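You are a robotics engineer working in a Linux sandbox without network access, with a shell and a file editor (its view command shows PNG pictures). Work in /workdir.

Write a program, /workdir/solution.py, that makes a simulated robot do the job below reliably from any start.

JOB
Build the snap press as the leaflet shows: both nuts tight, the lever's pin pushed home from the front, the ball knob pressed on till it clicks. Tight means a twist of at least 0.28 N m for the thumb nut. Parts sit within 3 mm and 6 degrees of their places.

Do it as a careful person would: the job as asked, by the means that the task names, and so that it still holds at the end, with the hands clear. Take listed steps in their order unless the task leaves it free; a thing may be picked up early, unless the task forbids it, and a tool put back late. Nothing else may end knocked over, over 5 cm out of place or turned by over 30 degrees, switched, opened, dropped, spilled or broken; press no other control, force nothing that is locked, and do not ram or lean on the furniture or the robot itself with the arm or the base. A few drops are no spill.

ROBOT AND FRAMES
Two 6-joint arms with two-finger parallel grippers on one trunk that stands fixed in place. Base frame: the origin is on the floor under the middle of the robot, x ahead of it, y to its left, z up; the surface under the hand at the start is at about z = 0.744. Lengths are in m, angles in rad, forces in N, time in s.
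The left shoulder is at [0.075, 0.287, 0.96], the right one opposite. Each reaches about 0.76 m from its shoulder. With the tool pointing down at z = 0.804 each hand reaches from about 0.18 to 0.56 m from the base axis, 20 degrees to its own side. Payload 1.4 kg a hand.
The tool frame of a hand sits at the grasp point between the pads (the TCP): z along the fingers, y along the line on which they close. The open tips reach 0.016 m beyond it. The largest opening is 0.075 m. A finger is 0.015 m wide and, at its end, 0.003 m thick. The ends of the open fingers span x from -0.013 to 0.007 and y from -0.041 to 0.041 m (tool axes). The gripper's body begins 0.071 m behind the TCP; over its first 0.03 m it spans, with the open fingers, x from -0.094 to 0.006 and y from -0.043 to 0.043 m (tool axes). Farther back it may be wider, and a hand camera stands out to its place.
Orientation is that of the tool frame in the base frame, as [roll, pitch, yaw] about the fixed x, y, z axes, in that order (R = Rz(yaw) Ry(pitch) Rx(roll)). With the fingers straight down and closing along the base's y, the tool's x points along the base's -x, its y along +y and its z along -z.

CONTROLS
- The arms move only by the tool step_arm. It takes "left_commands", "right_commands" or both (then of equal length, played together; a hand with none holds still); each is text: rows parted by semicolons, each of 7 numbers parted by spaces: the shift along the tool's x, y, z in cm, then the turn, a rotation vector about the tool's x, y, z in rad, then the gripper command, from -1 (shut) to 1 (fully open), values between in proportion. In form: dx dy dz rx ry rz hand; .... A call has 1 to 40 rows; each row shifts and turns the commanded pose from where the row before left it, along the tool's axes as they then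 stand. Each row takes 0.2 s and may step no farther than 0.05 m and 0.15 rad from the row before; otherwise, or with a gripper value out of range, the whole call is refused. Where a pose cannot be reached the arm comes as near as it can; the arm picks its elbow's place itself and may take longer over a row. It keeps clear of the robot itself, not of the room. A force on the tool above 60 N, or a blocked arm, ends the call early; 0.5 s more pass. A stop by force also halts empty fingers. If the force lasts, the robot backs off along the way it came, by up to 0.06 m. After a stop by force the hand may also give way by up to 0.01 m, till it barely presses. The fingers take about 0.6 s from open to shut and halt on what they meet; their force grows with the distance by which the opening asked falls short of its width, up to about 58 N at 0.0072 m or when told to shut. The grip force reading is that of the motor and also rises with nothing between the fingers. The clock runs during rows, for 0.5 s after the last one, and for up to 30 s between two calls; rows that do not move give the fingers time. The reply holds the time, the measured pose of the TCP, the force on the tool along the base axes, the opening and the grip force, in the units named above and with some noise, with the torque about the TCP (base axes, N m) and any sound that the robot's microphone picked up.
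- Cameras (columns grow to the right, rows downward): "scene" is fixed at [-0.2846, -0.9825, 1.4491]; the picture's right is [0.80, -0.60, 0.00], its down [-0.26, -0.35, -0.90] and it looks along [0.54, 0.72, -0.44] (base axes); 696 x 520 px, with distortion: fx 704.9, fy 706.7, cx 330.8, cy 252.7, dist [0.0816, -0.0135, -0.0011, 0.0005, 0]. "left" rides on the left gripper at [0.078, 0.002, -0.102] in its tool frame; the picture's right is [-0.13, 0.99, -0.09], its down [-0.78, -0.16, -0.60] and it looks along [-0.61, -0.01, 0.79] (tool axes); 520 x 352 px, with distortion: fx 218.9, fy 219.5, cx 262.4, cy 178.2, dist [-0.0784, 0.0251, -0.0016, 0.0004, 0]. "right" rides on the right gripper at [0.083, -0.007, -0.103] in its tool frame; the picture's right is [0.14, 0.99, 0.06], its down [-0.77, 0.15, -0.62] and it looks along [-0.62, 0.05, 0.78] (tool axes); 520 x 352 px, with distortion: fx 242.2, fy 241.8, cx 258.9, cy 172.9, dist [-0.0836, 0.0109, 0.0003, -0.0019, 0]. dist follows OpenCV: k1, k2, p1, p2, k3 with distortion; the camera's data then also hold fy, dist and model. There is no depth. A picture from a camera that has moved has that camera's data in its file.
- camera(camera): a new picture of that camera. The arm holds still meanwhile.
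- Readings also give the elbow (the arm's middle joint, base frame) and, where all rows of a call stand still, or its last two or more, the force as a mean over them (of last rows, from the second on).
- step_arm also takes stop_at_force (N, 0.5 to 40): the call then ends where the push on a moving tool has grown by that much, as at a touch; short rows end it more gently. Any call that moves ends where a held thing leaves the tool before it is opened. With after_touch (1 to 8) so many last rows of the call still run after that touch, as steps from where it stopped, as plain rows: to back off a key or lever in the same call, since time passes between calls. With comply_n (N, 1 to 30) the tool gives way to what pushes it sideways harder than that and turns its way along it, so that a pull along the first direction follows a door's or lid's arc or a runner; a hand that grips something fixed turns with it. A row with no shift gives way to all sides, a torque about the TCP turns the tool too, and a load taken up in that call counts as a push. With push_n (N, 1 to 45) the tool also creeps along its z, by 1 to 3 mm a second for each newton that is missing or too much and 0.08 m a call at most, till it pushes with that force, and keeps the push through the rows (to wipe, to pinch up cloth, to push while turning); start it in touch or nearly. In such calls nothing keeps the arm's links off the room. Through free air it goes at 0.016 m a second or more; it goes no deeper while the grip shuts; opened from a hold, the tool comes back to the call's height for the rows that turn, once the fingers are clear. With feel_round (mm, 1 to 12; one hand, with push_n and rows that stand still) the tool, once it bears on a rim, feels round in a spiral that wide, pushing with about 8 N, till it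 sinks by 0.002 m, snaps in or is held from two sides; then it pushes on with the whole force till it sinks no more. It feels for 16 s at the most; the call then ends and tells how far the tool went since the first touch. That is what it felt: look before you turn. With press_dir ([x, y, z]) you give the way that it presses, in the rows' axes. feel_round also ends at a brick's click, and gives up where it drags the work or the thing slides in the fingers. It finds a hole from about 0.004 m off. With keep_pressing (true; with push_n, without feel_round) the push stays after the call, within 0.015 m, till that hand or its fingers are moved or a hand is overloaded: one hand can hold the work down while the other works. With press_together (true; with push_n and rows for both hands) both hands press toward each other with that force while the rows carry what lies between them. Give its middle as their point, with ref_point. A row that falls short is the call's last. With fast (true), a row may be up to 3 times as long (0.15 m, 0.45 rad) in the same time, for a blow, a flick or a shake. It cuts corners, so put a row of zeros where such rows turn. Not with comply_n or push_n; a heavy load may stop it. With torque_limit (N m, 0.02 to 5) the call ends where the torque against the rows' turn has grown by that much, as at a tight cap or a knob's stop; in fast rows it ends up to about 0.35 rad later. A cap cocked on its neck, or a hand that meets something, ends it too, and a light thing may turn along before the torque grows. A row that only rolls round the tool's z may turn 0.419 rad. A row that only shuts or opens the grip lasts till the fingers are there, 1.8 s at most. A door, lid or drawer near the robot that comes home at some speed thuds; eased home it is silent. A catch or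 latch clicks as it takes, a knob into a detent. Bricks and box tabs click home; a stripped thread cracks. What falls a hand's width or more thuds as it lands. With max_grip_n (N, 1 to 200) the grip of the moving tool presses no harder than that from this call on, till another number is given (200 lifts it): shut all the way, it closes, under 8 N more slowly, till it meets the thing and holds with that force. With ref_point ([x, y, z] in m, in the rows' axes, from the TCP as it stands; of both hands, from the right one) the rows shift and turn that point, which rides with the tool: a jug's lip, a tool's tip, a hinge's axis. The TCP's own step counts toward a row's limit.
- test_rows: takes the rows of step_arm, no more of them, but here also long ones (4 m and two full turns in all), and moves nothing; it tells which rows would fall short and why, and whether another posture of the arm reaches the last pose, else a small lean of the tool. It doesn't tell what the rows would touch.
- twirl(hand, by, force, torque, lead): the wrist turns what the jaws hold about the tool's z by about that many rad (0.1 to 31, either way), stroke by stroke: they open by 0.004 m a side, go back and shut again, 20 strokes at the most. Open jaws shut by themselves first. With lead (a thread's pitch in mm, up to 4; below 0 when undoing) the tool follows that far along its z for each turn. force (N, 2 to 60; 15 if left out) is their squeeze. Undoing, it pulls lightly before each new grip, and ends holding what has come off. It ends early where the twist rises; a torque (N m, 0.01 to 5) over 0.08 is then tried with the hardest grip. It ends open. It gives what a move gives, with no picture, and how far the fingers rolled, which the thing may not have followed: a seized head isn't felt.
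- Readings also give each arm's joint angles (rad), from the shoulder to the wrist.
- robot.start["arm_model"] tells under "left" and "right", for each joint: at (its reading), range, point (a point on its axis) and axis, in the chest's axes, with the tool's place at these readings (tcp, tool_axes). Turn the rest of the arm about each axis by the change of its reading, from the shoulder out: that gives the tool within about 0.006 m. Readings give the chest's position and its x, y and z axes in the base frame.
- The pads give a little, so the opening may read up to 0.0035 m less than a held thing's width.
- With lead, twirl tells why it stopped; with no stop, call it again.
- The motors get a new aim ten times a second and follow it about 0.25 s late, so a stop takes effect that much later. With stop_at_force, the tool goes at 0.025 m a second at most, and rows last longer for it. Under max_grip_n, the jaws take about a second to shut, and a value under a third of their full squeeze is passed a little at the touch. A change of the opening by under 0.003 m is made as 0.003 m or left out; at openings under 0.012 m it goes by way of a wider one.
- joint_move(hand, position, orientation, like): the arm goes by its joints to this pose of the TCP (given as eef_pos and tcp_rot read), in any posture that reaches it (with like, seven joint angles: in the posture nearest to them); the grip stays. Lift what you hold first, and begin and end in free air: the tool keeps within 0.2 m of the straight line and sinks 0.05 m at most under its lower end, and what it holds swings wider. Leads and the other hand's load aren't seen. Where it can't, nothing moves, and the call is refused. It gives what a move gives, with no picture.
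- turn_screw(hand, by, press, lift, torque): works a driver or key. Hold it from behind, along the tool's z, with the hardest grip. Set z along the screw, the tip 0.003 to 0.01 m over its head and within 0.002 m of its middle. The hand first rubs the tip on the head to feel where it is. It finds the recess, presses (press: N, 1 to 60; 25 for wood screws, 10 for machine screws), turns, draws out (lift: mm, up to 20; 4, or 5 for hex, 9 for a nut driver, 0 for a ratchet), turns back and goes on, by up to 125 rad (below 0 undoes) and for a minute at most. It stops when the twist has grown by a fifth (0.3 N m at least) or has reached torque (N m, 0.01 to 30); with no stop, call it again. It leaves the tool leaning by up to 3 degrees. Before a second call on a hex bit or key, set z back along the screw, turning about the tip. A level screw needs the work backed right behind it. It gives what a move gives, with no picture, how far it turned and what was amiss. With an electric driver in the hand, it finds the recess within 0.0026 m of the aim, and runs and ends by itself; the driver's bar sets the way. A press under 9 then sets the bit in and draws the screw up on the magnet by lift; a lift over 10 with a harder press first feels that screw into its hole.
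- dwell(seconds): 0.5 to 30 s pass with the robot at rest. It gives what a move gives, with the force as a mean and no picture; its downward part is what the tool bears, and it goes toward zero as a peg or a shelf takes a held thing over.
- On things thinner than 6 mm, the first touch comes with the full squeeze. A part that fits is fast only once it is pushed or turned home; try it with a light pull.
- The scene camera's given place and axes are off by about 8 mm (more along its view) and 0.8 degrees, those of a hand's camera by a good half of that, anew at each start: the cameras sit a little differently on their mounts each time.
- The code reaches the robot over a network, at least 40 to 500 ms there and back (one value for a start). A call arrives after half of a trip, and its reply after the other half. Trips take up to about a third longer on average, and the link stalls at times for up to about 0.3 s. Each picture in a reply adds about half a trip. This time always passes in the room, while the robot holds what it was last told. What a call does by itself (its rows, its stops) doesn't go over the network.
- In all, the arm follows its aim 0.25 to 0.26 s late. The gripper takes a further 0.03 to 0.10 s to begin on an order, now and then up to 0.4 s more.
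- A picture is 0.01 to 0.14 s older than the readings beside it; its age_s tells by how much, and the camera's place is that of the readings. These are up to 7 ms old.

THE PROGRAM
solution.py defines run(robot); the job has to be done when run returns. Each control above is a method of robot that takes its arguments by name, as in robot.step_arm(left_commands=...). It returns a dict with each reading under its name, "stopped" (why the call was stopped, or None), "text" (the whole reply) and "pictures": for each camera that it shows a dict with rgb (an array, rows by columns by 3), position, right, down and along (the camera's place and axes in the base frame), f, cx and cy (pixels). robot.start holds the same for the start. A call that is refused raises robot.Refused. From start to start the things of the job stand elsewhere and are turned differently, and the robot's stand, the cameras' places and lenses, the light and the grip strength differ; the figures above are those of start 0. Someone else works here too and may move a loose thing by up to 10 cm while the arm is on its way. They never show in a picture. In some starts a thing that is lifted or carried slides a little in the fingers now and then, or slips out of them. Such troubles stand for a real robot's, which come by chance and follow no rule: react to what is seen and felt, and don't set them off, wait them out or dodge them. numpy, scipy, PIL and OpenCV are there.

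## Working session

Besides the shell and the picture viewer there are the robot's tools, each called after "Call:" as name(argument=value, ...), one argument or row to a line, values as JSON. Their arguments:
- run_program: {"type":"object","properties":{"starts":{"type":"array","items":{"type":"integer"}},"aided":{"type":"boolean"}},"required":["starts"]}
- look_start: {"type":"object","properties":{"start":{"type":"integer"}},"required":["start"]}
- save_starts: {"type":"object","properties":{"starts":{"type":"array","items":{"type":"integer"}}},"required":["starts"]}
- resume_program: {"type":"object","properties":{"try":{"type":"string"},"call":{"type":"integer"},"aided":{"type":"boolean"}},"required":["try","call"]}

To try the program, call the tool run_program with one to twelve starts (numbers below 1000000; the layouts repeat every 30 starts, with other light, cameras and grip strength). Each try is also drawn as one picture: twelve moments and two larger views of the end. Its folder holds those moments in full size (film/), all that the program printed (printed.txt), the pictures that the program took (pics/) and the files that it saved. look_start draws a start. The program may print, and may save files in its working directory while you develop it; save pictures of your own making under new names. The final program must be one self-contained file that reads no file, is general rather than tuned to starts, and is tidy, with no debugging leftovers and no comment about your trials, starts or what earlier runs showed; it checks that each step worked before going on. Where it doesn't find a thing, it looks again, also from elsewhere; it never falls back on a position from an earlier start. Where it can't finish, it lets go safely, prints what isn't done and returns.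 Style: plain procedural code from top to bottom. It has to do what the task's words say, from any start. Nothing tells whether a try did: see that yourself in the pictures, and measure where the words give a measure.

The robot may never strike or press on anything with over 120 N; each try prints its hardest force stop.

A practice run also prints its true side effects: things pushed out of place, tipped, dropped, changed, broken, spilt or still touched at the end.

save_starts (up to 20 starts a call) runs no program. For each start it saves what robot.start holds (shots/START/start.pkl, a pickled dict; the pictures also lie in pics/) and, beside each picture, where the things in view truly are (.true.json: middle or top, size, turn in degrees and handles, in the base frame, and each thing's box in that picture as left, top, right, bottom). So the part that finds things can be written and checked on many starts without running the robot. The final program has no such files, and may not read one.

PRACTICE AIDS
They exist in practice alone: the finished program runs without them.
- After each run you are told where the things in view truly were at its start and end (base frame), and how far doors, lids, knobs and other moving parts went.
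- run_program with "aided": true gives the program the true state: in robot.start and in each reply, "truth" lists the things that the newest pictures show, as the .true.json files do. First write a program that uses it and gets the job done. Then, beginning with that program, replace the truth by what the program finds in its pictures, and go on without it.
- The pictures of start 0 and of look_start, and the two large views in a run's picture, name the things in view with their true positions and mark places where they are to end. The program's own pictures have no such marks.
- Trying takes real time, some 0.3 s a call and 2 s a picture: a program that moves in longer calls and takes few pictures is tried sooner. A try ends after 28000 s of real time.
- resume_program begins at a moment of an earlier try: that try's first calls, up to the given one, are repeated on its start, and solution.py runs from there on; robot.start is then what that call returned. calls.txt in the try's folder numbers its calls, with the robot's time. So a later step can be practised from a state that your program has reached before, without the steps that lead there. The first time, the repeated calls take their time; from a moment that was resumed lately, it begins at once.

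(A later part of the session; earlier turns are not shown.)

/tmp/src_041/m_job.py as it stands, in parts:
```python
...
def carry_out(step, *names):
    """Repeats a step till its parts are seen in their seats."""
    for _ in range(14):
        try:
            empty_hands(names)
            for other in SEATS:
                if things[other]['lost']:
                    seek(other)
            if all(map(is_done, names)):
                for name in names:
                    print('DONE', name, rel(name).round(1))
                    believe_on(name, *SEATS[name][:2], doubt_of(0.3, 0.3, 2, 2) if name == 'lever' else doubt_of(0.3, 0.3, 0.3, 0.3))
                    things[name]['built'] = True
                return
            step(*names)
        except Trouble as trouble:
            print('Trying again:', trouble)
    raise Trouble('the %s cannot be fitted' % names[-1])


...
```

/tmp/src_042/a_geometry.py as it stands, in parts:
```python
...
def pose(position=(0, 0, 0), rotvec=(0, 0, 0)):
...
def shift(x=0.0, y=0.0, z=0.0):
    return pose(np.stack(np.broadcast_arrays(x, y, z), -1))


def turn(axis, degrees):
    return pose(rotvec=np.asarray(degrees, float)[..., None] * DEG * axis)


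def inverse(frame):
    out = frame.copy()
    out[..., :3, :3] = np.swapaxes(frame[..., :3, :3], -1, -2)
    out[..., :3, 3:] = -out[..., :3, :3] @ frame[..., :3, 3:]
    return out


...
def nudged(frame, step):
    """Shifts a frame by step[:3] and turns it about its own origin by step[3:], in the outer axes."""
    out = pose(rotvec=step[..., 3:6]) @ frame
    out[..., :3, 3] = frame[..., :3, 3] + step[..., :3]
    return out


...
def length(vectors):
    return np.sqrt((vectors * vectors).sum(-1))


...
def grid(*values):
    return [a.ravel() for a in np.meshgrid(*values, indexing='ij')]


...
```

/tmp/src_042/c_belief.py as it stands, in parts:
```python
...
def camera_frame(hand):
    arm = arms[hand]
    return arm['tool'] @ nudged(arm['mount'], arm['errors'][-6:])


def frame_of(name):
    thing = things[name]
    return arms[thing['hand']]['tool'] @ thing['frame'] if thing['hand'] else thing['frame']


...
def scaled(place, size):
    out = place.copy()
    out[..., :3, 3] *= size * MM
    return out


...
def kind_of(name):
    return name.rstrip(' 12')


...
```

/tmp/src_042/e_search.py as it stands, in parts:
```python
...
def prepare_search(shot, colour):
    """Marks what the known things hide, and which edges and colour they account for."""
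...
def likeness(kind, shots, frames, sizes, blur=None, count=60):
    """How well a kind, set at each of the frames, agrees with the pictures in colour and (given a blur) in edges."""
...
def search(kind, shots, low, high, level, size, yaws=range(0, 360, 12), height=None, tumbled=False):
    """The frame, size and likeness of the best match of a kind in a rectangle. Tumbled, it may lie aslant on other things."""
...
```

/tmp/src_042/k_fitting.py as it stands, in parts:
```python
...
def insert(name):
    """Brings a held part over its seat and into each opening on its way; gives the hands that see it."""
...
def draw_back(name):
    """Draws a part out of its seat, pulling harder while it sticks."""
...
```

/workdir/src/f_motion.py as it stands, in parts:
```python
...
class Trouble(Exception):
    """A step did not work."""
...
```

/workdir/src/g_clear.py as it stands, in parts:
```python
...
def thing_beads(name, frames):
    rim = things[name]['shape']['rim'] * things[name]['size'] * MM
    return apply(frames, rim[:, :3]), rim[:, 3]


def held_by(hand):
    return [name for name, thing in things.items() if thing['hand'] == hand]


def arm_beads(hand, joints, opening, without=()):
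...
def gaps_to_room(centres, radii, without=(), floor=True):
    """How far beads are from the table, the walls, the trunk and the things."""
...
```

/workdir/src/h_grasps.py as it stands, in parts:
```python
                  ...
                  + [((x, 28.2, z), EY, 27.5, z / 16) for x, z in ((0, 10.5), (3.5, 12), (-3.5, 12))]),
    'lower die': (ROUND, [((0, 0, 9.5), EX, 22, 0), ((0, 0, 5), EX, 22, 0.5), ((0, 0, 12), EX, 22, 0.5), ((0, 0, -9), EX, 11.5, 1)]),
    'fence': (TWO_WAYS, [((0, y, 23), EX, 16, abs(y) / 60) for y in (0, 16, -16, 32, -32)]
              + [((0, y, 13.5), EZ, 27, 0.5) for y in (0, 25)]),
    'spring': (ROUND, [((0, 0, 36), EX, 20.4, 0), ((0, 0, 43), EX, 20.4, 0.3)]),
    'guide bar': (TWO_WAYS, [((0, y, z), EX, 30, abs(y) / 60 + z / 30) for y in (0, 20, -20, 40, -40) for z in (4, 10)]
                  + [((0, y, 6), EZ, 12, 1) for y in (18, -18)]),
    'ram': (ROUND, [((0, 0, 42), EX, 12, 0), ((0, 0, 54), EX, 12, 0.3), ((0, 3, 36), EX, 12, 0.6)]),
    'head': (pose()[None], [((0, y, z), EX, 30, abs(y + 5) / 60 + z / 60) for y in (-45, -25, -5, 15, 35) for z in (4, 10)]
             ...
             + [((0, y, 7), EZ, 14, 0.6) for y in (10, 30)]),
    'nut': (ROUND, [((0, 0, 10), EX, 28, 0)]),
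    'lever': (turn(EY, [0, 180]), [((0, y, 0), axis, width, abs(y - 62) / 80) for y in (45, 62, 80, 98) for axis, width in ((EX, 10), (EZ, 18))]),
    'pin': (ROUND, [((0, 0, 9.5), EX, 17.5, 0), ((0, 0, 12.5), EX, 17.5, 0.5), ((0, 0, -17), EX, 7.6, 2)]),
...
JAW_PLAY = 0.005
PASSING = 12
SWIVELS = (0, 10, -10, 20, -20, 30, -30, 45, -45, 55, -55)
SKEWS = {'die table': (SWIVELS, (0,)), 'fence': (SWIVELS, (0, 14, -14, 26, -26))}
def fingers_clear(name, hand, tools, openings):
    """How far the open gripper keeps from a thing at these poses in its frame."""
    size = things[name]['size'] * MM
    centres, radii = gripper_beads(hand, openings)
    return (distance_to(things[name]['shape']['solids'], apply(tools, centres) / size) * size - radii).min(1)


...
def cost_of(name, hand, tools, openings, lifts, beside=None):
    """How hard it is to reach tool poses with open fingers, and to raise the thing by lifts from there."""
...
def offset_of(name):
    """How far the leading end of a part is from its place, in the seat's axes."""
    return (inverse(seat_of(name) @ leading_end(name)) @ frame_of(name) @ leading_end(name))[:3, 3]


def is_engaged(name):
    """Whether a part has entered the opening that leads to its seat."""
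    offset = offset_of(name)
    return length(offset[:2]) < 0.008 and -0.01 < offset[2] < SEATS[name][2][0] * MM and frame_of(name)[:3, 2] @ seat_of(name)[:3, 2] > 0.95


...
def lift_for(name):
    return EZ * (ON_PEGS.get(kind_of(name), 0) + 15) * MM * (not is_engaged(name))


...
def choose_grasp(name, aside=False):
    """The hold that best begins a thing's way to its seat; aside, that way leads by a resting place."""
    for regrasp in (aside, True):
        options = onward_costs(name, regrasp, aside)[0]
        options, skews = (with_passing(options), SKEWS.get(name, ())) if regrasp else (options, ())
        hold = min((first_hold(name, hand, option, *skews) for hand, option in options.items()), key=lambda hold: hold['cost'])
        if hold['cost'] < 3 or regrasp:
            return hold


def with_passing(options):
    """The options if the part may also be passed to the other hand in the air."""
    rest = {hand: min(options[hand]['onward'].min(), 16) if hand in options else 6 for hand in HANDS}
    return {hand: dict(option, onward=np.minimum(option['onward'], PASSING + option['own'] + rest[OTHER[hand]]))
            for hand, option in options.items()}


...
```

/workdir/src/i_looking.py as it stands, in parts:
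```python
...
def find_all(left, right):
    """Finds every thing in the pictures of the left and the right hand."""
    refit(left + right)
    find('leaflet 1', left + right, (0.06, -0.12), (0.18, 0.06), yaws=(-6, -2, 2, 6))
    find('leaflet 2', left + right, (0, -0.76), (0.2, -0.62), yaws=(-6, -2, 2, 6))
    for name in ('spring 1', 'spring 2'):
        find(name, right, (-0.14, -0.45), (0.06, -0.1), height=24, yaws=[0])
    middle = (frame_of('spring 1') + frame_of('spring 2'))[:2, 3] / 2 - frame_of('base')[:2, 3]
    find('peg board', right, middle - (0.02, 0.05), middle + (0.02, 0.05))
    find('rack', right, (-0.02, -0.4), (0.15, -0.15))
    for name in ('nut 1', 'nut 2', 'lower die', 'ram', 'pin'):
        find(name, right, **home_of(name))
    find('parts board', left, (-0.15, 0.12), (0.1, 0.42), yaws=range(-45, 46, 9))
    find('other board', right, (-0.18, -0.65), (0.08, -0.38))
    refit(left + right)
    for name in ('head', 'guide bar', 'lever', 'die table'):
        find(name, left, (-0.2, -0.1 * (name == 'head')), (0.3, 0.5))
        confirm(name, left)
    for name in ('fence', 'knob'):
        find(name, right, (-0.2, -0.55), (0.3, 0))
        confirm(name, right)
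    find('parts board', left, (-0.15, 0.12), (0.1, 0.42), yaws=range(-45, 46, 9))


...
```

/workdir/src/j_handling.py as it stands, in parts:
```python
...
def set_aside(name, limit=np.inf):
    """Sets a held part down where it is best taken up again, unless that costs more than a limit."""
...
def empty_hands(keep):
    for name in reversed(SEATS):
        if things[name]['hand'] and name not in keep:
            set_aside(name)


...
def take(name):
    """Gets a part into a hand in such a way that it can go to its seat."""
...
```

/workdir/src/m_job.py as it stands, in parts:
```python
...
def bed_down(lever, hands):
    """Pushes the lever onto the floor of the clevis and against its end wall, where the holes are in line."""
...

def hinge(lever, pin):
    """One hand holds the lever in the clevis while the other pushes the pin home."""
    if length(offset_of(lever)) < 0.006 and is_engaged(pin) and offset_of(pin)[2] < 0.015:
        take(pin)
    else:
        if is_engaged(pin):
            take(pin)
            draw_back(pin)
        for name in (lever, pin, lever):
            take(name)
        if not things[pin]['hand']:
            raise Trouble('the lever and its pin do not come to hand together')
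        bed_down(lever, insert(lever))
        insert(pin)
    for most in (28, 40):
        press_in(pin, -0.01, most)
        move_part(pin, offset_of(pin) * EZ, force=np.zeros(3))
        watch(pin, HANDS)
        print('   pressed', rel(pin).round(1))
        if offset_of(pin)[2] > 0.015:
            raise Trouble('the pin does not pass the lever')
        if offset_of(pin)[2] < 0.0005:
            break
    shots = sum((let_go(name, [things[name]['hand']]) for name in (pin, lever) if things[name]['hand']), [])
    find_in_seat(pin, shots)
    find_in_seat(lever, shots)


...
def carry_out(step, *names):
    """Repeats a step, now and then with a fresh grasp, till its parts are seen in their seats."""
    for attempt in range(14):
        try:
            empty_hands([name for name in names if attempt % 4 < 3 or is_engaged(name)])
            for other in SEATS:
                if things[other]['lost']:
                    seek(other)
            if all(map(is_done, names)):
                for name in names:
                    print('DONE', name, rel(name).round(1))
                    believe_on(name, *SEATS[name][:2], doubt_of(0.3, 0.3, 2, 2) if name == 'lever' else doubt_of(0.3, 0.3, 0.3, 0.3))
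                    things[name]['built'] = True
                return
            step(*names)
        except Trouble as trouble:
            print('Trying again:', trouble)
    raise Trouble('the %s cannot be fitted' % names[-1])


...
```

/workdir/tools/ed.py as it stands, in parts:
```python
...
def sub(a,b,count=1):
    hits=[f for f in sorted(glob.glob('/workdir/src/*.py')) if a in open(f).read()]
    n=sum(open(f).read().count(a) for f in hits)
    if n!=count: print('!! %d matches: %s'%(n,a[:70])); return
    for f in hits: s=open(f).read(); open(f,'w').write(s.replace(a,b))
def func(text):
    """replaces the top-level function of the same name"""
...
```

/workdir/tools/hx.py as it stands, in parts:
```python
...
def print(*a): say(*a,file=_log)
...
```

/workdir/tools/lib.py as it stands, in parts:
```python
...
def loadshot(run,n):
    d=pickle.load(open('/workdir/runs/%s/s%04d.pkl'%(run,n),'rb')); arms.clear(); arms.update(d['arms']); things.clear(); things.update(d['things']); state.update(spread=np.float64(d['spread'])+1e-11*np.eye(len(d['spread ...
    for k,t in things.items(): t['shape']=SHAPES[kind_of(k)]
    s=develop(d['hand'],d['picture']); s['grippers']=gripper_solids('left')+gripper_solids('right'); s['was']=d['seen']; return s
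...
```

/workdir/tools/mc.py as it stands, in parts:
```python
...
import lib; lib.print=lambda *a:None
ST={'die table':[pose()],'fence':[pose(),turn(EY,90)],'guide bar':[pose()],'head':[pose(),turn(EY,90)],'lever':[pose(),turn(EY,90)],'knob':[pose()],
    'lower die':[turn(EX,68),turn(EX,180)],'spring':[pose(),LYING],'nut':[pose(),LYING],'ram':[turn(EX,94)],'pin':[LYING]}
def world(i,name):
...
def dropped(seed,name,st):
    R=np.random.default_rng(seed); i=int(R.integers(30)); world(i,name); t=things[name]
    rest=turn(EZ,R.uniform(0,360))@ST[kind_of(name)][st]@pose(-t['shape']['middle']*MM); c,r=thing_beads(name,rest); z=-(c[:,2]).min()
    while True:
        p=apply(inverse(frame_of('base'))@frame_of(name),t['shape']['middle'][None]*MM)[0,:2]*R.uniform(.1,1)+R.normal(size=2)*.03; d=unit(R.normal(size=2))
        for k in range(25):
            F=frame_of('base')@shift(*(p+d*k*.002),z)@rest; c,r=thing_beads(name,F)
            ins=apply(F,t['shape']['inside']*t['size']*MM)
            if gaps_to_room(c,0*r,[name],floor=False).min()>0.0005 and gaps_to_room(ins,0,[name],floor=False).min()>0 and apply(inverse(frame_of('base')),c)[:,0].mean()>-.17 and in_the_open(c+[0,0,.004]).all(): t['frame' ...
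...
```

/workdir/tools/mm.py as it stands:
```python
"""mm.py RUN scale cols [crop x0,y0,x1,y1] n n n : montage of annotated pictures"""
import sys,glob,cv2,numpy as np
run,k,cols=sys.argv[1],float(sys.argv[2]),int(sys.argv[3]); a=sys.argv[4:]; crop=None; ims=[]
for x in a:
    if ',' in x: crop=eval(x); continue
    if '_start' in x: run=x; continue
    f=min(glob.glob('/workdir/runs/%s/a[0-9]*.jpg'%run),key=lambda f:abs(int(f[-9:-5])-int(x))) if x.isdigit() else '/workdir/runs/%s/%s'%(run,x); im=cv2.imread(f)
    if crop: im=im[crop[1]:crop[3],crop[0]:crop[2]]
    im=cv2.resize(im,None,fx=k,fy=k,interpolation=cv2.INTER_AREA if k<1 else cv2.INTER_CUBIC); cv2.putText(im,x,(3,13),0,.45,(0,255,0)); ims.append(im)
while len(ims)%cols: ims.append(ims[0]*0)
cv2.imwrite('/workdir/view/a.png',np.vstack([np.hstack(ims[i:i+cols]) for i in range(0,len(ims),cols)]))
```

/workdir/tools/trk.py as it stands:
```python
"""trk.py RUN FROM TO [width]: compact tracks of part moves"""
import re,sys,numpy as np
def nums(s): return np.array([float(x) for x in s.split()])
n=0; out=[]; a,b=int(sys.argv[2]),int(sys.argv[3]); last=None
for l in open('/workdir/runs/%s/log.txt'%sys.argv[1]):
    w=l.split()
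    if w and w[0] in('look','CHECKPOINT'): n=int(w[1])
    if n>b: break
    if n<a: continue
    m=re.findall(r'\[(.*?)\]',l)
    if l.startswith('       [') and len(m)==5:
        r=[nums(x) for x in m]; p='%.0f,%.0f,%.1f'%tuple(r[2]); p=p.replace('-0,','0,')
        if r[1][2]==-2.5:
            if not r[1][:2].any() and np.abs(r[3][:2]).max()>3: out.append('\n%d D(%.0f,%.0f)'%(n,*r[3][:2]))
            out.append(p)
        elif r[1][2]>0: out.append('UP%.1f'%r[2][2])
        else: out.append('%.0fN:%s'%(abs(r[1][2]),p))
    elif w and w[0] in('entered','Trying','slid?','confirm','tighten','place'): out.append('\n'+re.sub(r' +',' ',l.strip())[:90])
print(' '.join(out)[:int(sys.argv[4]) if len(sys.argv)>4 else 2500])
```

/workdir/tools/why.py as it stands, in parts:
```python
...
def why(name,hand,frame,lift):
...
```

```bash
cd /workdir/tools; tail -1 /tmp/mc1.txt; cat > mcwhy.py <<'E'
from mc import *
def report(name,st,n=14,limit=30,most=5):
    shown=0
    for seed in range(n):
        i,k=dropped(seed,name,st); c=choose_grasp(name)['cost']
        if c>limit and shown<most:
            shown+=1; F=inverse(frame_of('base'))@frame_of(name)
            print(name,st,seed,'%.0f'%c,(F[:2,3]*1000).round(),'x%.2f'%frame_of(name)[0,3],' | '.join(h[0]+' '+re.sub(r'\(grasps.*?\)|[{}\']','',why(name,h,frame_of(name),lift_for(name)))[:85] for h in HANDS if length(frame_of(name)[:2,3]-FOOT[h][:2])<.66))
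E
python - <<'E'
from mcwhy import *
for a in (('lower die',0),('spring 1',1),('nut 1',1),('ram',0),('pin',0),('die table',0),('lever',0)): report(*a,limit=25)
E
```

```text
lever 0 28 14 29 5* 6* 6* 5* 6* 5* 1 5* inf* 3* 4 16s
lower die 0 0 inf [   7. -230.] x0.42 r 328 reach 0 free rack/finger: -1.4, spring 1/palm: -3.1, room/finger: -3.2, spring 1/
lower die 0 1 inf [ 63. -73.] x0.46 l 426 reach 0 free leaflet 1/palm: -2.7, room/finger: -3.5, base/finger: -7.5 | r 558 reach 0 free rack/cam: -4.1, base/finger: -5.2, leaflet 1/palm: -5.9
lower die 0 2 inf [ -35. -159.] x0.39 l 238 reach 0 free peg board/finger: -0.5, room/finger: -1.5 | r 358 reach 0 free peg board/finger: -0.2, base/palm: -1.0, room/finger: -1.6
lower die 0 5 inf [  42. -108.] x0.44 l 698 reach 0 free knob/finger: -2.1, base/finger: -2.3, base/palm: -4.3 | r 523 reach 0 free base/finger: -0.3, knob/finger: -2.2, spring 2/cam: -2.4, room/finge
lower die 0 7 inf [  11. -154.] x0.44 l 327 reach 0 free room/finger: -4.7, rack/finger: -5.0, spring 1/finger: -6.8 | r 576 reach 0 free room/finger: -0.7, rack/finger: -5.4, room/wrist: -5.8
spring 1 1 3 inf [ -85. -151.] x0.40 l 266 reach 0 free peg board/finger: -1.3, base/palm: -1.9, room/finger: -5.2, spring 2 | r 202 reach 0 free peg board/finger: -1.0, base/palm: -2.1, room/cam: -3.1, room/finger
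spring 1 1 4 inf [-61. -56.] x0.37 l 201 reach 0 free base/finger: -1.6 | r 313 reach 0 free base/finger: -1.6, nut 1/cam: -2.8
spring 1 1 7 inf [ -38. -156.] x0.39 l 312 reach 0 free room/finger: -4.0, peg board/finger: -4.4, base/palm: -5.9 | r 266 reach 0 free peg board/finger: -3.8, room/finger: -3.9
spring 1 1 8 inf [ 64. -37.] x0.49 l 297 reach 0 free base/finger: -7.1, fence/finger: -10.5, base/palm: -11.1 | r 359 reach 0 free base/finger: -7.0
spring 1 1 10 inf [ -59. -140.] x0.42 l 277 reach 0 free room/finger: -1.6, base/palm: -2.0, peg board/finger: -2.6, room/cam | r 210 reach 0 free room/finger: -0.4, base/palm: -1.1, peg board/finger: -1.8
nut 1 1 0 inf [ -76. -224.] x0.34 l 143 reach 0 free room/finger: -3.3, peg board/finger: -4.0, room/cam: -5.3 | r 126 reach 0 free peg board/finger: -1.5, knob/finger: -4.1, room/finger: -4.3
nut 1 1 3 27 [ -48. -149.] x0.44 l 134 reach 1 free room/finger: 0.3, peg board/finger: -3.5, room/cam: -5.1, head/palm: | r 99 reach 1 free room/finger: 0.2, room/cam: -0.0, peg board/finger: -2.4
nut 1 1 4 inf [-62. -52.] x0.37 l 100 reach 0 free room/finger: -2.7, base/finger: -4.2, head/palm: -6.0 | r 175 reach 0 free room/finger: -2.6, base/finger: -4.1
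nut 1 1 8 inf [ 65. -70.] x0.49 l 148 reach 0 free base/finger: -7.7, guide bar/finger: -12.0, peg board/palm: -20.6, h | r 182 reach 0 free base/finger: -4.6, leaflet 1/wrist: -6.6, room/cam: -8.5
nut 1 1 9 inf [ -85. -234.] x0.35 l 182 reach 0 free peg board/finger: -0.2, room/finger: -2.6 | r 111 reach 0 free peg board/finger: -0.3, knob/finger: -1.6, room/finger: -3.3, room/c
ram 0 1 inf [  10. -122.] x0.40 l 337 reach 0 free peg board/finger: -1.3, base/cam: -4.3, fence/cam: -4.4, rack/finger | r 322 reach 0 free room/finger: -3.8, peg board/finger: -4.2, rack/finger: -5.9
ram 0 3 inf [  40. -215.] x0.53 l 164 reach 0 free room/finger: -4.7, guide bar/cam: -8.2, leaflet 1/finger: -10.6, bas | r 279 reach 0 free rack/finger: -0.5, room/finger: -1.3
ram 0 6 inf [  -4. -131.] x0.45 l 372 reach 0 free base/finger: -1.8, base/palm: -3.5, guide bar/palm: -5.2, guide bar/ | r 299 reach 0 free base/finger: -1.5, room/finger: -1.7, base/palm: -3.5, guide bar/fin
ram 0 7 inf [  42. -109.] x0.47 l 327 reach 0 free room/finger: -3.7, base/cam: -7.7, knob/cam: -9.5, guide bar/cam: -9 | r 314 reach 0 free room/finger: -0.8, rack/finger: -1.8, guide bar/palm: -4.6
ram 0 9 inf [  -6. -136.] x0.43 l 313 reach 0 free rack/finger: -6.0, room/finger: -6.7, base/cam: -8.5, room/palm: -9. | r 289 reach 0 free rack/finger: -7.4, guide bar/finger: -11.1
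pin 0 1 55 [ 59. -94.] x0.45 l 508 reach 1 free base/finger: 0.0, leaflet 1/palm: -0.9, head/palm: -2.4, rack/finger | r 280 reach 0 free base/finger: -0.9, room/finger: -1.1, head/palm: -3.1
pin 0 9 inf [77. -7.] x0.51 l 314 reach 0 free ram/cam: -1.9, head/cam: -8.3, nut 2/cam: -8.7, leaflet 1/finger: -9 | r 361 reach 0 free fence/finger: -6.0, leaflet 1/palm: -9.0, head/cam: -9.2, leaflet 1/
die table 0 6 inf [177. 245.] x0.65 l 90 reach 0 free head/finger: -1.2, leaflet 1/finger: -11.1
die table 0 7 inf [195. 259.] x0.62 l 181 reach 0 free leaflet 1/finger: -3.1, head/finger: -5.3, parts board/cam: -8.4, le
die table 0 9 inf [181. 253.] x0.62 l 86 reach 0 free leaflet 1/finger: -13.1, leaflet 1/palm: -15.6
die table 0 10 inf [205. 261.] x0.71 l 76 reach 0 free leaflet 1/finger: -0.2, head/cam: -0.3, room/cam: -4.9, parts board/c
lever 0 0 28 [131. 330.] x0.62 l 124 reach 42 free room/finger: 2.5
lever 0 2 29 [ 25. 146.] x0.49 l 104 reach 14 free room/finger: 2.4, head/palm: 1.6 | r 116 reach 6 free room/finger: 0.6, head/palm: -0.1
lever 0 11 inf [55. 65.] x0.56 l 142 reach 0 free room/cam: -10.0, base/finger: -10.4, fence/finger: -11.4, room/finge | r 160 reach 0 free base/finger: -10.3, head/palm: -10.7, guide bar/palm: -10.9
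```

```bash
cd /workdir/tools; pkill -f "python - 14"; python - <<'E'
from ed import *
func('''
def first_hold(name, hand, option, darings=(0,), swivels=(0,), leans=(0,)):
    """A hand's best hold on a thing where it lies. Fingers that come askew turn the thing into line as they shut;
    daring ones open less and reach less deep."""
    frame, symmetries = frame_of(name), PINCHES[kind_of(name)][0]
    which, turned, daring, swivel, lean = grid(range(len(option['grasps'])), range(len(symmetries)), darings, swivels, leans)
    grasps, widths, skew = symmetries[turned] @ option['grasps'][which], option['widths'][which], np.hypot(swivel, lean) * DEG
    tools = frame @ grasps @ shift(z=PAD)
    turns = (np.outer(swivel, EZ) + lean[:, None] * np.cross(tools[:, :3, 1], EZ)) * DEG
    tools = nudged(tools, np.c_[0 * turns, turns]) @ shift(z=-PAD)
    openings = np.minimum((widths + 2 * JAW_PLAY - 0.006 * daring + 0.02 * np.sin(skew)) / np.cos(skew), OPEN)
    deeper = shift(z=widths / 2 * np.tan(np.abs(lean) * DEG) - 0.0035 * daring)
    tools, grasps = tools @ deeper, grasps @ deeper
    costs = cost_of(name, hand, tools, openings, lift_for(name)) + option['onward'][which] + 6 * skew + DARING * daring
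    for best in np.argsort(costs):
        entry = inverse(frame) @ tools[best]
        swung = gaps_to_room(*thing_beads(name, np.array([frame, tools[best] @ inverse(grasps[best])])), [name], floor=False).min(1)
        if not skew[best] or np.isinf(costs[best]) or fingers_clear(name, hand, entry, openings[best]) > 0.0015 and swung[1] > min(swung[0], 0.002):
            return dict(cost=costs[best], hand=hand, grasp=grasps[best], width=widths[best], entry=entry, opening=openings[best])
''')
sub("options, skews = (with_passing(options), SKEWS.get(name, ())) if regrasp else (options, ())\n        hold = min((first_hold(name, hand, option, *skews)",
    "options, variants = (with_passing(options), [(0, 1), *SKEWS.get(name, ())]) if regrasp else (options, ())\n        hold = min((first_hold(name, hand, option, *variants)")
sub("PASSING = 12\n","PASSING, DARING = 12, 7\n")
sub("((0, 0, -9), EX, 11.5, 1)]),","((0, 0, -9), EX, 11.5, 1),\n                          ((0, 0, -1), EZ, 24, 3)]),")
sub("((0, 0, 43), EX, 20.4, 0.3)]),","((0, 0, 43), EX, 20.4, 0.3), ((0, 0, 12), EX, 20.4, 3), ((0, 0, 25), EZ, 50, 5)]),")
sub("((0, 3, 36), EX, 12, 0.6)]),","((0, 3, 36), EX, 12, 0.6), ((0, 0, 4), EX, 20, 3)]),")
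sub("'nut': (ROUND, [((0, 0, 10), EX, 28, 0)]),","'nut': (ROUND, [((0, 0, 10), EX, 28, 0), ((5, 0, 6.5), EZ, 13, 4)]),")
E
sed -i 's/c,r=thing_beads(name,rest); z=-(c\[:,2\]).min()/c,r=thing_beads(name,rest); z=-(c[:,2]).min(); R2=0/' mc.py; grep -n "rim" ../src/b_shapes.py | head -5
(timeout 500 python - 14 "die table" fence "guide bar" lever < mc.py > /tmp/mc1.txt 2>&1 &) ; timeout 560 python - 14 "lower die" "spring 1" "nut 1" ram pin < mc.py > /tmp/mc2.txt 2>&1; cat /tmp/mc1.txt /tmp/mc2.txt
```

```text
83:    rim = np.c_[edges[:, :3], np.abs(edges[:, 12])]
84:    rim = rim[best_apart(length(rim - rim.mean(0)) + rim[:, 3], rim / (4 + length(high - low) / 15), 60)]
85:    return dict(colour=colour, solids=solids, edges=edges, low=low, high=high, rim=rim, inside=inside[:25], middle=inside.mean(0))
die table 0 8 2* 5* 2* 4 2 14* inf* 5 inf* 16 6* 9 3 12s
fence 0 3 2* 4 3 4 4* 4* 1 1 3 1 2* 1 4 18s
fence 1 17 14* 18 16* 19 17* 15* 14 inf 14 16 16* 15* 21 50s
guide bar 0 1 2 1 1* 2 2* 1* 2 2* 1 3* 2* 1 1 5s
lever 0 28 14 29 5* 6* 6* 5* 6* 5* 1 5* inf* 3* 4 17s
lever 1 35 32* 36 28* 25* 22* 25* 20* 25* 22 inf* inf* 20* 23 30s
lower die 0 16* 70* 11 3 2 10* 3* 21* 1 16* inf* 3 10* 2 31s
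lower die 1 13* 13* 13 13 13 13* 13* 13* 13 14* 14* 14 14* 13 42s
spring 1 0 0* 0* 1 1* 0 1* 1* 0* 1* 1 1* 1 0* 0 4s
spring 1 1 12* 9* 12 18* 8 5* 12* 18* inf* 13* 21* 9 15* 1* 17s
nut 1 0 1* 0 0 0 0 0* 1* 0* 3* 0* 1 2* 0* 0* 4s
nut 1 1 20* 2 2 9 9 1* 7* 10* inf* 9* 8 13 8* 2* 8s
ram 0 5 13* 3* 20* 5* 4* 12* 16* 3* 15* 7 11* 18* 4* 27s
pin 0 7* 13* 11* 4* 6* 3 6* 7* 2 inf* 6* 5 7* 13* 22s
```

```bash
cd /workdir/tools; python - <<'E'
from ed import *
s=open('/workdir/src/m_job.py').read()
a,b=s.index('def hinge'),s.index('    for most in (28, 40)')
s=s[:a]+'''def hinge(lever, pin):
    """One hand holds the lever in the clevis while the other pushes the pin home."""
    if not (length(offset_of(lever)) < 0.006 and is_engaged(pin) and offset_of(pin)[2] < 0.015):
        if is_engaged(pin):
            take(pin)
            draw_back(pin)
        take(lever)
        bed_down(lever, insert(lever))
        take(pin)
        if not things[lever]['hand']:
            raise Trouble('the lever had to be set aside for the pin')
        insert(pin)
    take(pin)
'''+s[b:]
open('/workdir/src/m_job.py','w').write(s)
sub("""            empty_hands([name for name in names if attempt % 4 < 3 or is_engaged(name)])
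""","""            empty_hands(names)
            for name in names:
                if attempt % 4 == 3 and things[name]['hand'] and not is_engaged(name):
                    set_aside(name, 30)
""")
sub("""[((0, y, 0), axis, width, abs(y - 62) / 80) for y in (45, 62, 80, 98) for axis, width in ((EX, 10), (EZ, 18))]),""",
"""[((0, y, z), axis, width, abs(y - 62) / 80 + z / 6)
                                   for y in (45, 62, 80, 98) for z, axis, width in ((0, EX, 10), (5, EX, 10), (0, EZ, 18))]),""")
E
timeout 500 python - 14 lever < mc.py; cd ..; for s in 68 69 74 72 65 71 63 67; do echo "== $s"; python tools/ev.py 043_start$s 600; done 2>&1 | cut -c1-700; cat tools/resume.sh
```

```text
lever 0 28 14 29 5* 6* 5* 5* 5* 5* 1 4* inf* 3* 4 22s
lever 1 35 32* 36 28* 25* 22* 25* 20* 25* 22 inf* inf* 20* 23 38s
== 68
043_start68 ?le20 |dita@20 Fle heL3 > diL4 > |fe@146 > |sp2@244 !247(spring 2 is not where it was) Fsp slid291 slid309 !309(spring 2 has turned in the fingers) slid323 !323(spring 2 does not go home) |he@452 heR0 ~ !461(head slipped out) ~ !461(right arm was stopped) Fhe heR0 |nu2@646 ~ |pi@822 !824(pin is not where it was) Fpi ?pi831 Fpi ~ !866(lever slipped out) Fle leL4 > ~ !885(lever slipped out) > [888]joint 4 at its end  !885(right arm was stopped) Fle leL4 > leL4 > leL4 > leL4 > leL4 > leL4 > !1014(lever does not come to hand) leL4 > leL4 > leL4 > leL4 > leL4 > leL4 > !1136(lever does not come to h
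== 69
043_start69 |dita@20 diL5 > |fe@116 feR5s10 > |he@338 heL1 |nu2@492 [535]joint 4 at its end  [536]joint 4 at its end  [537]joint 4 at its end  enu2 ?nu563 !566(nut 2 is not to be seen on its stud) ?nu570 Fnu ?nu572 ?nu574 Fnu ?nu576 ?nu578 Fnu ?nu578 Fnu ?nu590 [591]joint 4 at its end  !590(right arm was stopped) Fnu ?nu597 Fnu ?nu601 Fnu ?nu605 Fnu Fnu ?nu627 Fnu ?nu634 Fnu ?nu638 Fnu ?nu642 Fnu ?nu652 Fnu ?nu665 !665(nut 2 is not to be seen) Fnu ?nu673 Fnu ?nu677 Fnu ?nu681 Fnu ?nu693 Fnu |pi@953 !955(pin is not where it was) Fpi ..p0.8 p0.8 |kn@1084 BUILT |end@1132
== 74
043_start74 ?le20 |dita@20 diL5 > |fe@115 feR3s17 > |he@344 heL1 |pi@688 slid720 !819(lever does not go in) !914(lever does not go in) > !1002(lever does not go in) > > !1044(lever is not where it was) Fle ?le1051 Fle ..p-0.4 |kn@1142 ekn2 BUILT |end@1223
== 72
043_start72 |dita@20 diL7s20 > |fe@115 > > |he@373 heL6 > heL4 > heL0 |nu1@469 enu2 ~ |nu2@591 [631]uld meet the other arm [632]uld meet the other arm [635]uld meet the other arm [636] the right forearm leant on something, up to  [637] the right forearm leant on something, up to  [638]uld meet the other arm [639]uld meet the other arm [640]uld meet the other arm [641]uld meet the other arm [642]uld meet the other arm [643]uld meet the other arm [644]uld meet the other arm [645]uld meet the other arm [646]uld meet the other arm [647]uld meet the other arm [648]uld meet the other arm [649]uld meet the other
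== 65
043_start65 ?fe20 |dita@20 Ffe ?fe27 Ffe diL6 > |he@347 heL1 |pi@707 Fpi ?pi713 Fpi .p-0.|kn@814 BUILT |end@876
== 71
043_start71 ?le20 |dita@20 Fle |sp2@179 ?sp224 |he@312 heL1 |nu2@503 slid537 slid548 !548(nut 2 has turned in the fingers) ?nu835 |pi@835 ..p1.p0.|kn@946 BUILT |end@998
== 63
043_start63 |dita@20 heL3 > |he@345 heL0 |nu2@492 ~ |pi@683 ..p0.2 |kn@786 !791(knob is not where it was) Fkn BUILT |end@852
== 67
043_start67 ?kn20 |dita@20 Fkn diL5 > |fe@123 feR4s14 > |he@351 heL1 |nu1@404 slid478 !478(nut 1 has turned in the fingers) |pi@795 .p0.2 |kn@879 BUILT |end@936
#!/bin/bash
# resume.sh RUN CALL FROM TO : writes a dev solution.py that goes on from a checkpoint with STEPS[FROM:TO]
cat > /workdir/solution.py <<F
import sys; sys.path.insert(0,'/workdir/tools')
from hx import *
def run(robot):
    restore(robot,'$1',$2); work($3,$4)
F
```

```bash
cd /workdir; awk '/885/{f=1} f' runs/043_start68/log.txt | awk '/^   \[888\]/{f=1} f' | grep "^carry\|^aside\|^pick\|^Try\|^entered" | sed 's/ lever//; s/ skew 0//; s/ left/L/' | tr '\n' ';' | cut -c1-900; echo; python tools/trk.py 043_start74 715 790 1100; echo; python tools/ev.py 043_start72 9000 | sed 's/\[[0-9]*\]uld meet the other arm/M/g' | cut -c130-700;  python tools/trk.py 043_start69 505 580 900; grep "find_near nut\|^pick nut\|DONE nut" runs/043_start69/log.txt | sed -n '1,8p;18,30p' | tr -s ' ' | cut -c1-110
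```

```text
Trying again: the right arm was stopped;carry pin 0.7;pickL 4.2;carry inf;aside 3.9;pickL 4.3;carry inf;aside 3.9;pickL 4.1;carry inf;aside 4.0;pickL 4.0;carry inf;aside 3.9;pickL 4.4;carry inf;aside 4.0;pickL 4.0;carry inf;aside 4.0;Trying again: the does not come to hand;carry pin 0.7;pickL 4.3;carry inf;aside 4.0;pickL 4.0;carry inf;aside 4.0;pickL 4.0;carry inf;aside 4.0;pickL 4.0;carry inf;aside 4.0;pickL 4.0;carry inf;aside 4.2;pickL 4.2;carry inf;aside 4.0;Trying again: the does not come to hand;carry pin 0.7;pickL 4.0;carry inf;aside 4.0;pickL 4.0;carry inf;aside 4.0;pickL 3.9;carry 0.3;entered 1;entered pin 6;Trying again: the pin does not pass the;aside pin 1000;Trying again: the right arm was stopped;carry pin 0.3;Trying again: the right arm was stopped;carry pin 0.3;Trying again: the right arm was stopped;carry pin 0.3;entered 1;entered pin 2;pick knobL 0.9;carry knob 0.3;ent


slid? lever [0.57 0.16] [0.46 0.49] 0N:-3,3,25.0 
slid? lever [0.55 0.27] [0.51 0.51] 
725 D(-0,4) -2,0,22.8 -1,-1,23.6 -2,-1,23.3 -2,-1,23.3 -2,-2,23.8 -2,-2,23.7 -1,-2,23.6 -1,-2,23.5 -1,-2,23.3 0N:0,-6,21.6 0N:-1,-5,19.6 0N:-1,-5,19.7 2N:0,-5,19.0 3N:0,-8,19.5 0N:-1,-7,22.1 
slid? lever [0.57 0.34] [0.55 0.52] 
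744 D(-0,-4) 0,0,17.5 0,0,18.4 0,0,18.0 0,0,18.5 0,0,18.1 0,0,18.0 0,0,18.6 0,0,18.4 0,0,18.5 0N:-1,-5,17.4 2N:0,-4,16.6 0N:-1,-4,17.7 2N:1,-4,16.4 3N:0,-6,18.0 0N:1,-5,24.7 
slid? lever [0.58 0.29] [0.54 0.5 ] 
764 D(0,5) -2,1,17.0 0,0,17.6 1,0,17.9 -1,1,18.1 0,1,17.5 0,1,17.6 0,1,17.6 0,0,17.9 0,-1,17.4 0N:0,-2,17.5 2N:2,-3,16.5 3N:0,-6,17.9 0N:1,-5,25.9 
slid? lever [0.58 0.27] [0.52 0.51] 
782 D(0,-4) 1,1,17.0 1,0,17.9 0,0,17.6 1,0,17.2 1,0,17.7 1,0,17.6 0,0,17.7 -1,0,18.0 -2,0,19.0 0N:0,-4,17.0 0N:-1,-4,16.4 2N:0,-3,15.9 3N:0,-6,17.3 0N:1,-6,25.2

t on something, up to  [637] the right forearm leant on something, up to  M M M M M M M M M M M M enu3 ~ |pi@824 ..p0.6 [924] the arm was blocked; the commanded pose is n p1.2 |kn@935 BUILT |end@1005
0N:2,0,15.7 
514 D(6,-3) -1,-3,16.1 2,-4,27.3 2,-4,27.4 1,-3,26.6 1,-2,26.6 2,-2,26.9 1,-2,26.5 2,0,27.2 2,1,27.3 
514 D(4,-6) 2,1,28.7 0,2,21.9 0,1,16.7 UP25.1 0N:-2,1,28.4 2N:-5,0,17.2 0N:-6,3,19.8 
539 D(4,-3) 0,-3,11.8 0,-2,12.5 0,-2,12.2 0,-2,12.3 0,-2,12.6 1,-1,12.3 1,-1,12.5 1,0,13.0 1,0,13.3 -2,3,19.2 0,4,13.3 1,2,12.7 UP12.0 
entered nut 2 2 
confirm nut 2 [0.27 0.47] [ 0. -0.1 2.4 3.5 -1.5 -0. ] 
tighten nut 2 right 8 45 2.4 
Trying again: the nut 2 is not to be seen on its stud 
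confirm nut 2 [0.22 0.29] [0. 0. 5.9 0. 0. 0. ] 
confirm nut 2 [0.24 0.76] [ 6.8 -21.3 23.6 -7.5 32. -27.3] 
confirm nut 2 [0.15] [ 6.8 -21.3 23.6 -7.5 32. -27.3] 
confirm nut 2 [0.17 0.32 0.23 0.27] [0. 0. 4.9 0. 0. 0. ] 
confirm nut 2 [0.45] [-169.2 -60.5 -79.3 91.5 104.1 40.4] 
confirm nut 2 [0.09] [-169.2 -60.5 -79.3 91.5 104.1 40.3] 
confirm nut 2 [0.15 0.3 0.24 0.31 0.35] [0. 0. 4.4 0. 0. 0. ] 
c
pick nut 1 right 0.4 skew 0
DONE nut 1 [ 0.1 -0. 2.2 0.6 -0.1 -0.1]
pick nut 2 right 0.2 skew 0
find_near nut 2 [0. 0.11 0. 0.12 0.12 0.03] [ 0.487 -0.067 0.873] [-0.517 -0.31 0.798]
find_near nut 2 [0.26 0. 0.23 0.27 0.27 0.04] [ 0.315 -0.108 0.776] [-0.111 0.732 -0.672]
find_near nut 2 [0.16 0.17 0.16 0.16 0.16 0.04] [ 0.266 -0.063 0.769] [-0. 0.999 0.034]
find_near nut 2 [0. 0. 0.23 0.23 0.22 0.02] [ 0.496 -0.629 0.749] [0.492 0.603 0.629]
find_near nut 2 [0.09 0.09 0.26 0.23 0.26 0.04] [ 0.424 -0.76 0.742] [0.641 0.105 0.761]
find_near nut 2 [0.13 0.12 0.25 0.24 0.26 0.03] [ 0.503 -0.76 0.742] [-0.202 -0.629 0.751]
find_near nut 2 [0.1 0.13 0.2 0.19 0.2 0.03] [ 0.305 -0.562 0.751] [ 0.12 -0.561 0.819]
find_near nut 2 [0.11 0.11 0. 0.16 0.18 0.03] [ 0.506 -0.749 0.753] [-0.102 -0.671 0.735]
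find_near nut 2 [0.17 0.17 0.17 0.16 0.18 0.02] [ 0.301 -0.349 0.759] [0.017 0.99 0.143]
find_near nut 2 [0.09 0.09 0.11 0.13 0.12 0.03] [ 0.513 -0.024 0.861] [ 0.096 -0.292 0.952]
pick nut 2 right 0.8 skew 0
DONE nut 2 [ 0.3 -0.1 2.2 -1. 0.5 -0. ]
```

```bash
cd /workdir; grep -B7 "^pick nut 2 right 0.8" runs/043_start69/log.txt | grep -v look | tr -s ' ' | cut -c1-110; grep "^   look 7[0-2][0-9] " runs/043_start74/log.txt | awk '{printf "%s%s ",$2,$3}'; echo; grep "^   look 5[0-7][0-9] " runs/043_start69/log.txt | awk '{printf "%s%s ",$2,$3}'; echo;  grep "^   look 6[0-3][0-9] " runs/043_start72/log.txt | awk '{printf "%s%s ",$2,$3}'; python tools/trk.py 043_start72 600 650 700; python tools/mm.py 043_start74 0.4 3 743 744 043_start69 514 539 563 570 043_start72 612 613 625
```

```text
find_near nut 2 [0.09 0.09 0.11 0.13 0.12 0.03] [ 0.513 -0.024 0.861] [ 0.096 -0.292 0.952]
confirm nut 2 [0.59 0.64 0.56] [ 6.7 7.5 10.4 -45.4 3.8 -138.8]
confirm nut 2 [0.45] [ 2.4 1.2 8.8 -49.8 -0.8 -137.6]
pick nut 2 right 0.8 skew 0
701r 704l 706l 710l 716l 719l 720r 724l 725r 
501r 505r 508r 509l 513r 514l 538r 539l 562r 563l 566r 568r 570r 572r 574r 576r 578r 
600r 605r 608r 609l 613r 614l 633r 634l 0N:-2,1,17.0 
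614 D(4,0) -2,-5,9.7 -1,-4,10.3 -1,-4,10.1 2,2,10.3 3,3,10.6 4,5,11.3 0,4,8.8 1,4,8.6 UP22.9 0N:1,2,21.8 0N:8,4,26.3 
634 D(-4,0) -1,0,18.5 -2,0,14.9 -3,-1,15.0 -6,2,15.2 -6,2,15.5 -7,2,15.7 -2,-2,15.7 -2,-2,15.5 -2,-1,15.6 -4,-7,9.6 -2,-6,9.9 -3,-6,9.8 UP15.9 0N:-5,-19,16.8
```

View /workdir/view/a.png

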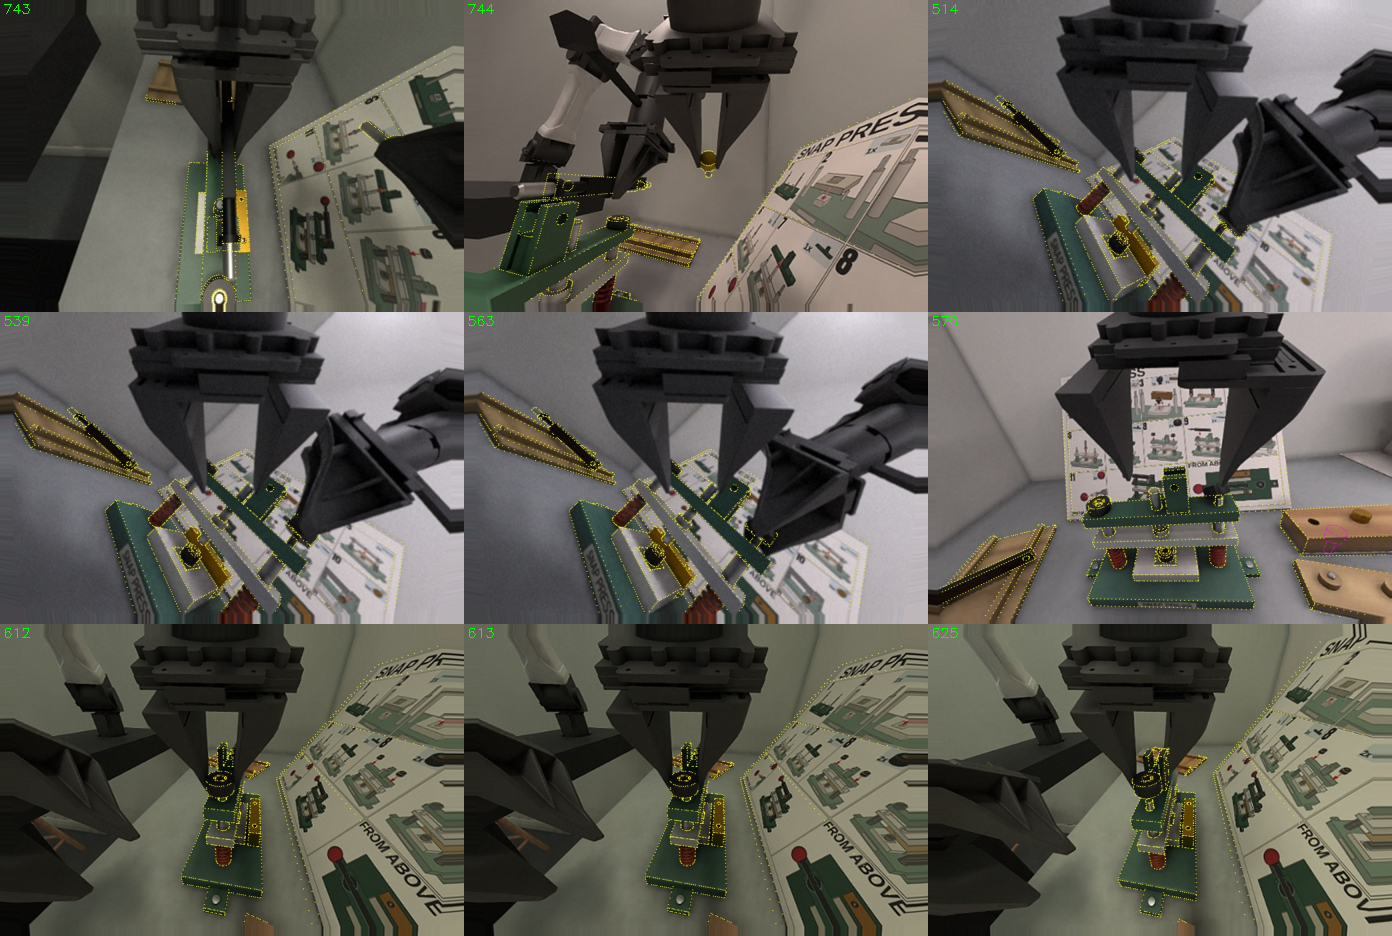

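```bash
cd /workdir/tools; python - <<'E'
from lib import *
np.set_printoptions(precision=2,suppress=True,linewidth=150)
nf=2*len(FINGER_BEADS)
def lab(k): return 'finger' if k<nf else 'palm%d'%(k-nf) if k<nf+12 else 'cam' if k<nf+17 else 'wrist%d'%(k-nf-17) if k<nf+21 else 'fore%d'%(k-nf-21)
import re
for d in sorted(glob.glob('/workdir/runs/04[013]_*')+glob.glob('/workdir/runs/038_*')):
    L=open(d+'/log.txt').read().split('\n'); run=d.split('/')[-1]; last=-99
    for l in L:
        if 'meet the other arm' in l:
            n=int(re.search(r'\[(\d+)\]',l).group(1))
            if n>last+60:
                last=n; m=min((int(k.split()[1]) for k in L if k.startswith('   look')),key=lambda k:abs(k-n)); loadshot(run,m)
                (a,ra),(b,rb)=[arm_beads(h,arms[h]['joints'][None],arms[h]['width']) for h in HANDS]
                g=cdist(a[0],b[0])-ra[:,None]-rb; i,j=np.unravel_index(g.argmin(),g.shape)
                print(run,n,m,'gap %.0f'%(g.min()*1000),lab(i),lab(j),arms['left']['joints'],arms['right']['joints'])
for run,n in (('043_start69',513),('043_start69',538),('041_start30',440),('043_start67',470),('043_start71',537)):
    n=min((int(f[-8:-4]) for f in glob.glob('/workdir/runs/%s/s0*.pkl'%run)),key=lambda k:abs(k-n)); loadshot(run,n); print(run,n,held_by('right'),arms['right']['joints'],arms['right']['tool'][:3,2],arms['right']['bias']*1000)
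for run in ['043_start%d'%k for k in (75,74,79,63,65,67,68,69,70,71,72)]+['041_start%d'%k for k in (37,40,48,54)]:
    log=open('/workdir/runs/%s/log.txt'%run).read().split('\n'); k=[i for i,l in enumerate(log) if l.startswith('pick lever')][0]
    ns=[int(l.split()[1]) for l in log[k:] if l.startswith('   look')][:3]; out=[]
    for n in ns:
        s=loadshot(run,n); s['camera']=camera_frame(s['hand']); F=frame_of('lever'); things['lever']['lost']=True; prepare_search(s,'dark')
        ys=np.arange(-60,61,1.5); m=[likeness('lever',[s],F@scaled(T@shift(y=ys),things['lever']['size']),things['lever']['size'],1.3,2000) for T in (pose(),shift(y=125)@turn(EZ,180))]
        out.append('%.2f(%.0f,%.0f)'%(m[1].max()/m[0].max(),ys[m[0].argmax()],ys[m[1].argmax()]))
    print(run[:3]+run[-2:],*out,end=' | ')
E
```

```text
040_start37 607 606 gap 60 wrist1 fore0 [-1.23  0.6   0.24  0.11  0.85  0.16] [ 0.66  0.71 -0.6   1.32 -0.   -0.85]
040_start37 669 666 gap 26 wrist1 fore0 [-1.23  0.6   0.25  0.11  0.85  0.16] [ 0.7   0.87 -0.88  1.49 -0.04 -0.83]
041_start40 989 990 gap 7 wrist3 fore0 [-1.05  0.65  0.17  0.03  0.53  0.42] [ 0.45  1.07 -1.08  1.41  0.21 -0.72]
043_start72 631 633 gap 7 wrist3 fore0 [-1.1   0.44  0.61 -0.33  0.7   0.13] [ 0.67  1.13 -1.21  1.45  0.43 -0.99]
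043_start69 513 ['nut 2'] [ 0.45  0.97 -0.8   1.35  0.44 -1.27] [-0.11  0.45 -0.88] [ 4.07  1.41 -8.84 -8.6   2.67  2.62]
043_start69 538 ['nut 2'] [ 0.46  1.09 -1.03  1.53  0.47 -1.31] [-0.18  0.45 -0.87] [  2.57  13.41 -20.     3.4    6.27  -5.11]
041_start30 440 [] [ 1.14  0.24  0.8  -0.54 -0.33 -0.14] [ 0.67  0.61 -0.43] [ 1.85 -4.08 -6.07 -1.42 -2.31  0.23]
043_start67 470 ['nut 1'] [ 0.73  0.86 -0.6   0.88  0.11 -0.23] [ 0.29  0.36 -0.88] [-2.66  2.92 -7.71  2.4   0.83 -2.15]
043_start71 537 ['nut 2'] [ 0.58  0.8  -0.48  1.16  0.2  -1.32] [-0.04  0.18 -0.98] [ 1.27 -6.35  2.05 -9.5   0.72  0.7 ]
04375 1.09(-27,24) 1.16(-22,24) 1.17(0,24) | 04374 1.23(-10,-3) 0.91(33,-4) 0.90(28,-4) | 04379 0.87(0,2) 0.88(0,6) 0.97(0,8) | 04363 0.95(2,3) 0.80(0,3) 0.66(0,24) | 04365 0.90(0,3) 0.78(2,14) 0.78(0,26) | 04367 0.93(0,3) 0.84(46,3) 0.73(0,3) | 04368 0.91(2,2) 0.91(0,3) 0.95(0,4) | 04369 0.81(0,3) 0.89(0,-2) 0.94(0,3) | 04370 0.85(-3,10) 1.01(-3,9) 0.98(6,20) | 04371 0.92(2,4) 0.88(0,26) 0.75(0,3) | 04372 0.93(2,14) 0.92(2,18) 0.66(-21,60) | 04137 1.03(0,3) 0.85(42,3) 0.86(0,3) | 04140 0.93(0,3) 0.98(0,26) 0.78(0,26) | 04148 1.12(0,-3) 0.91(57,3) 0.96(0,-21) | 04154 0.90(-2,4) 0.78(-2,3) 0.71(0,3) | 
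```

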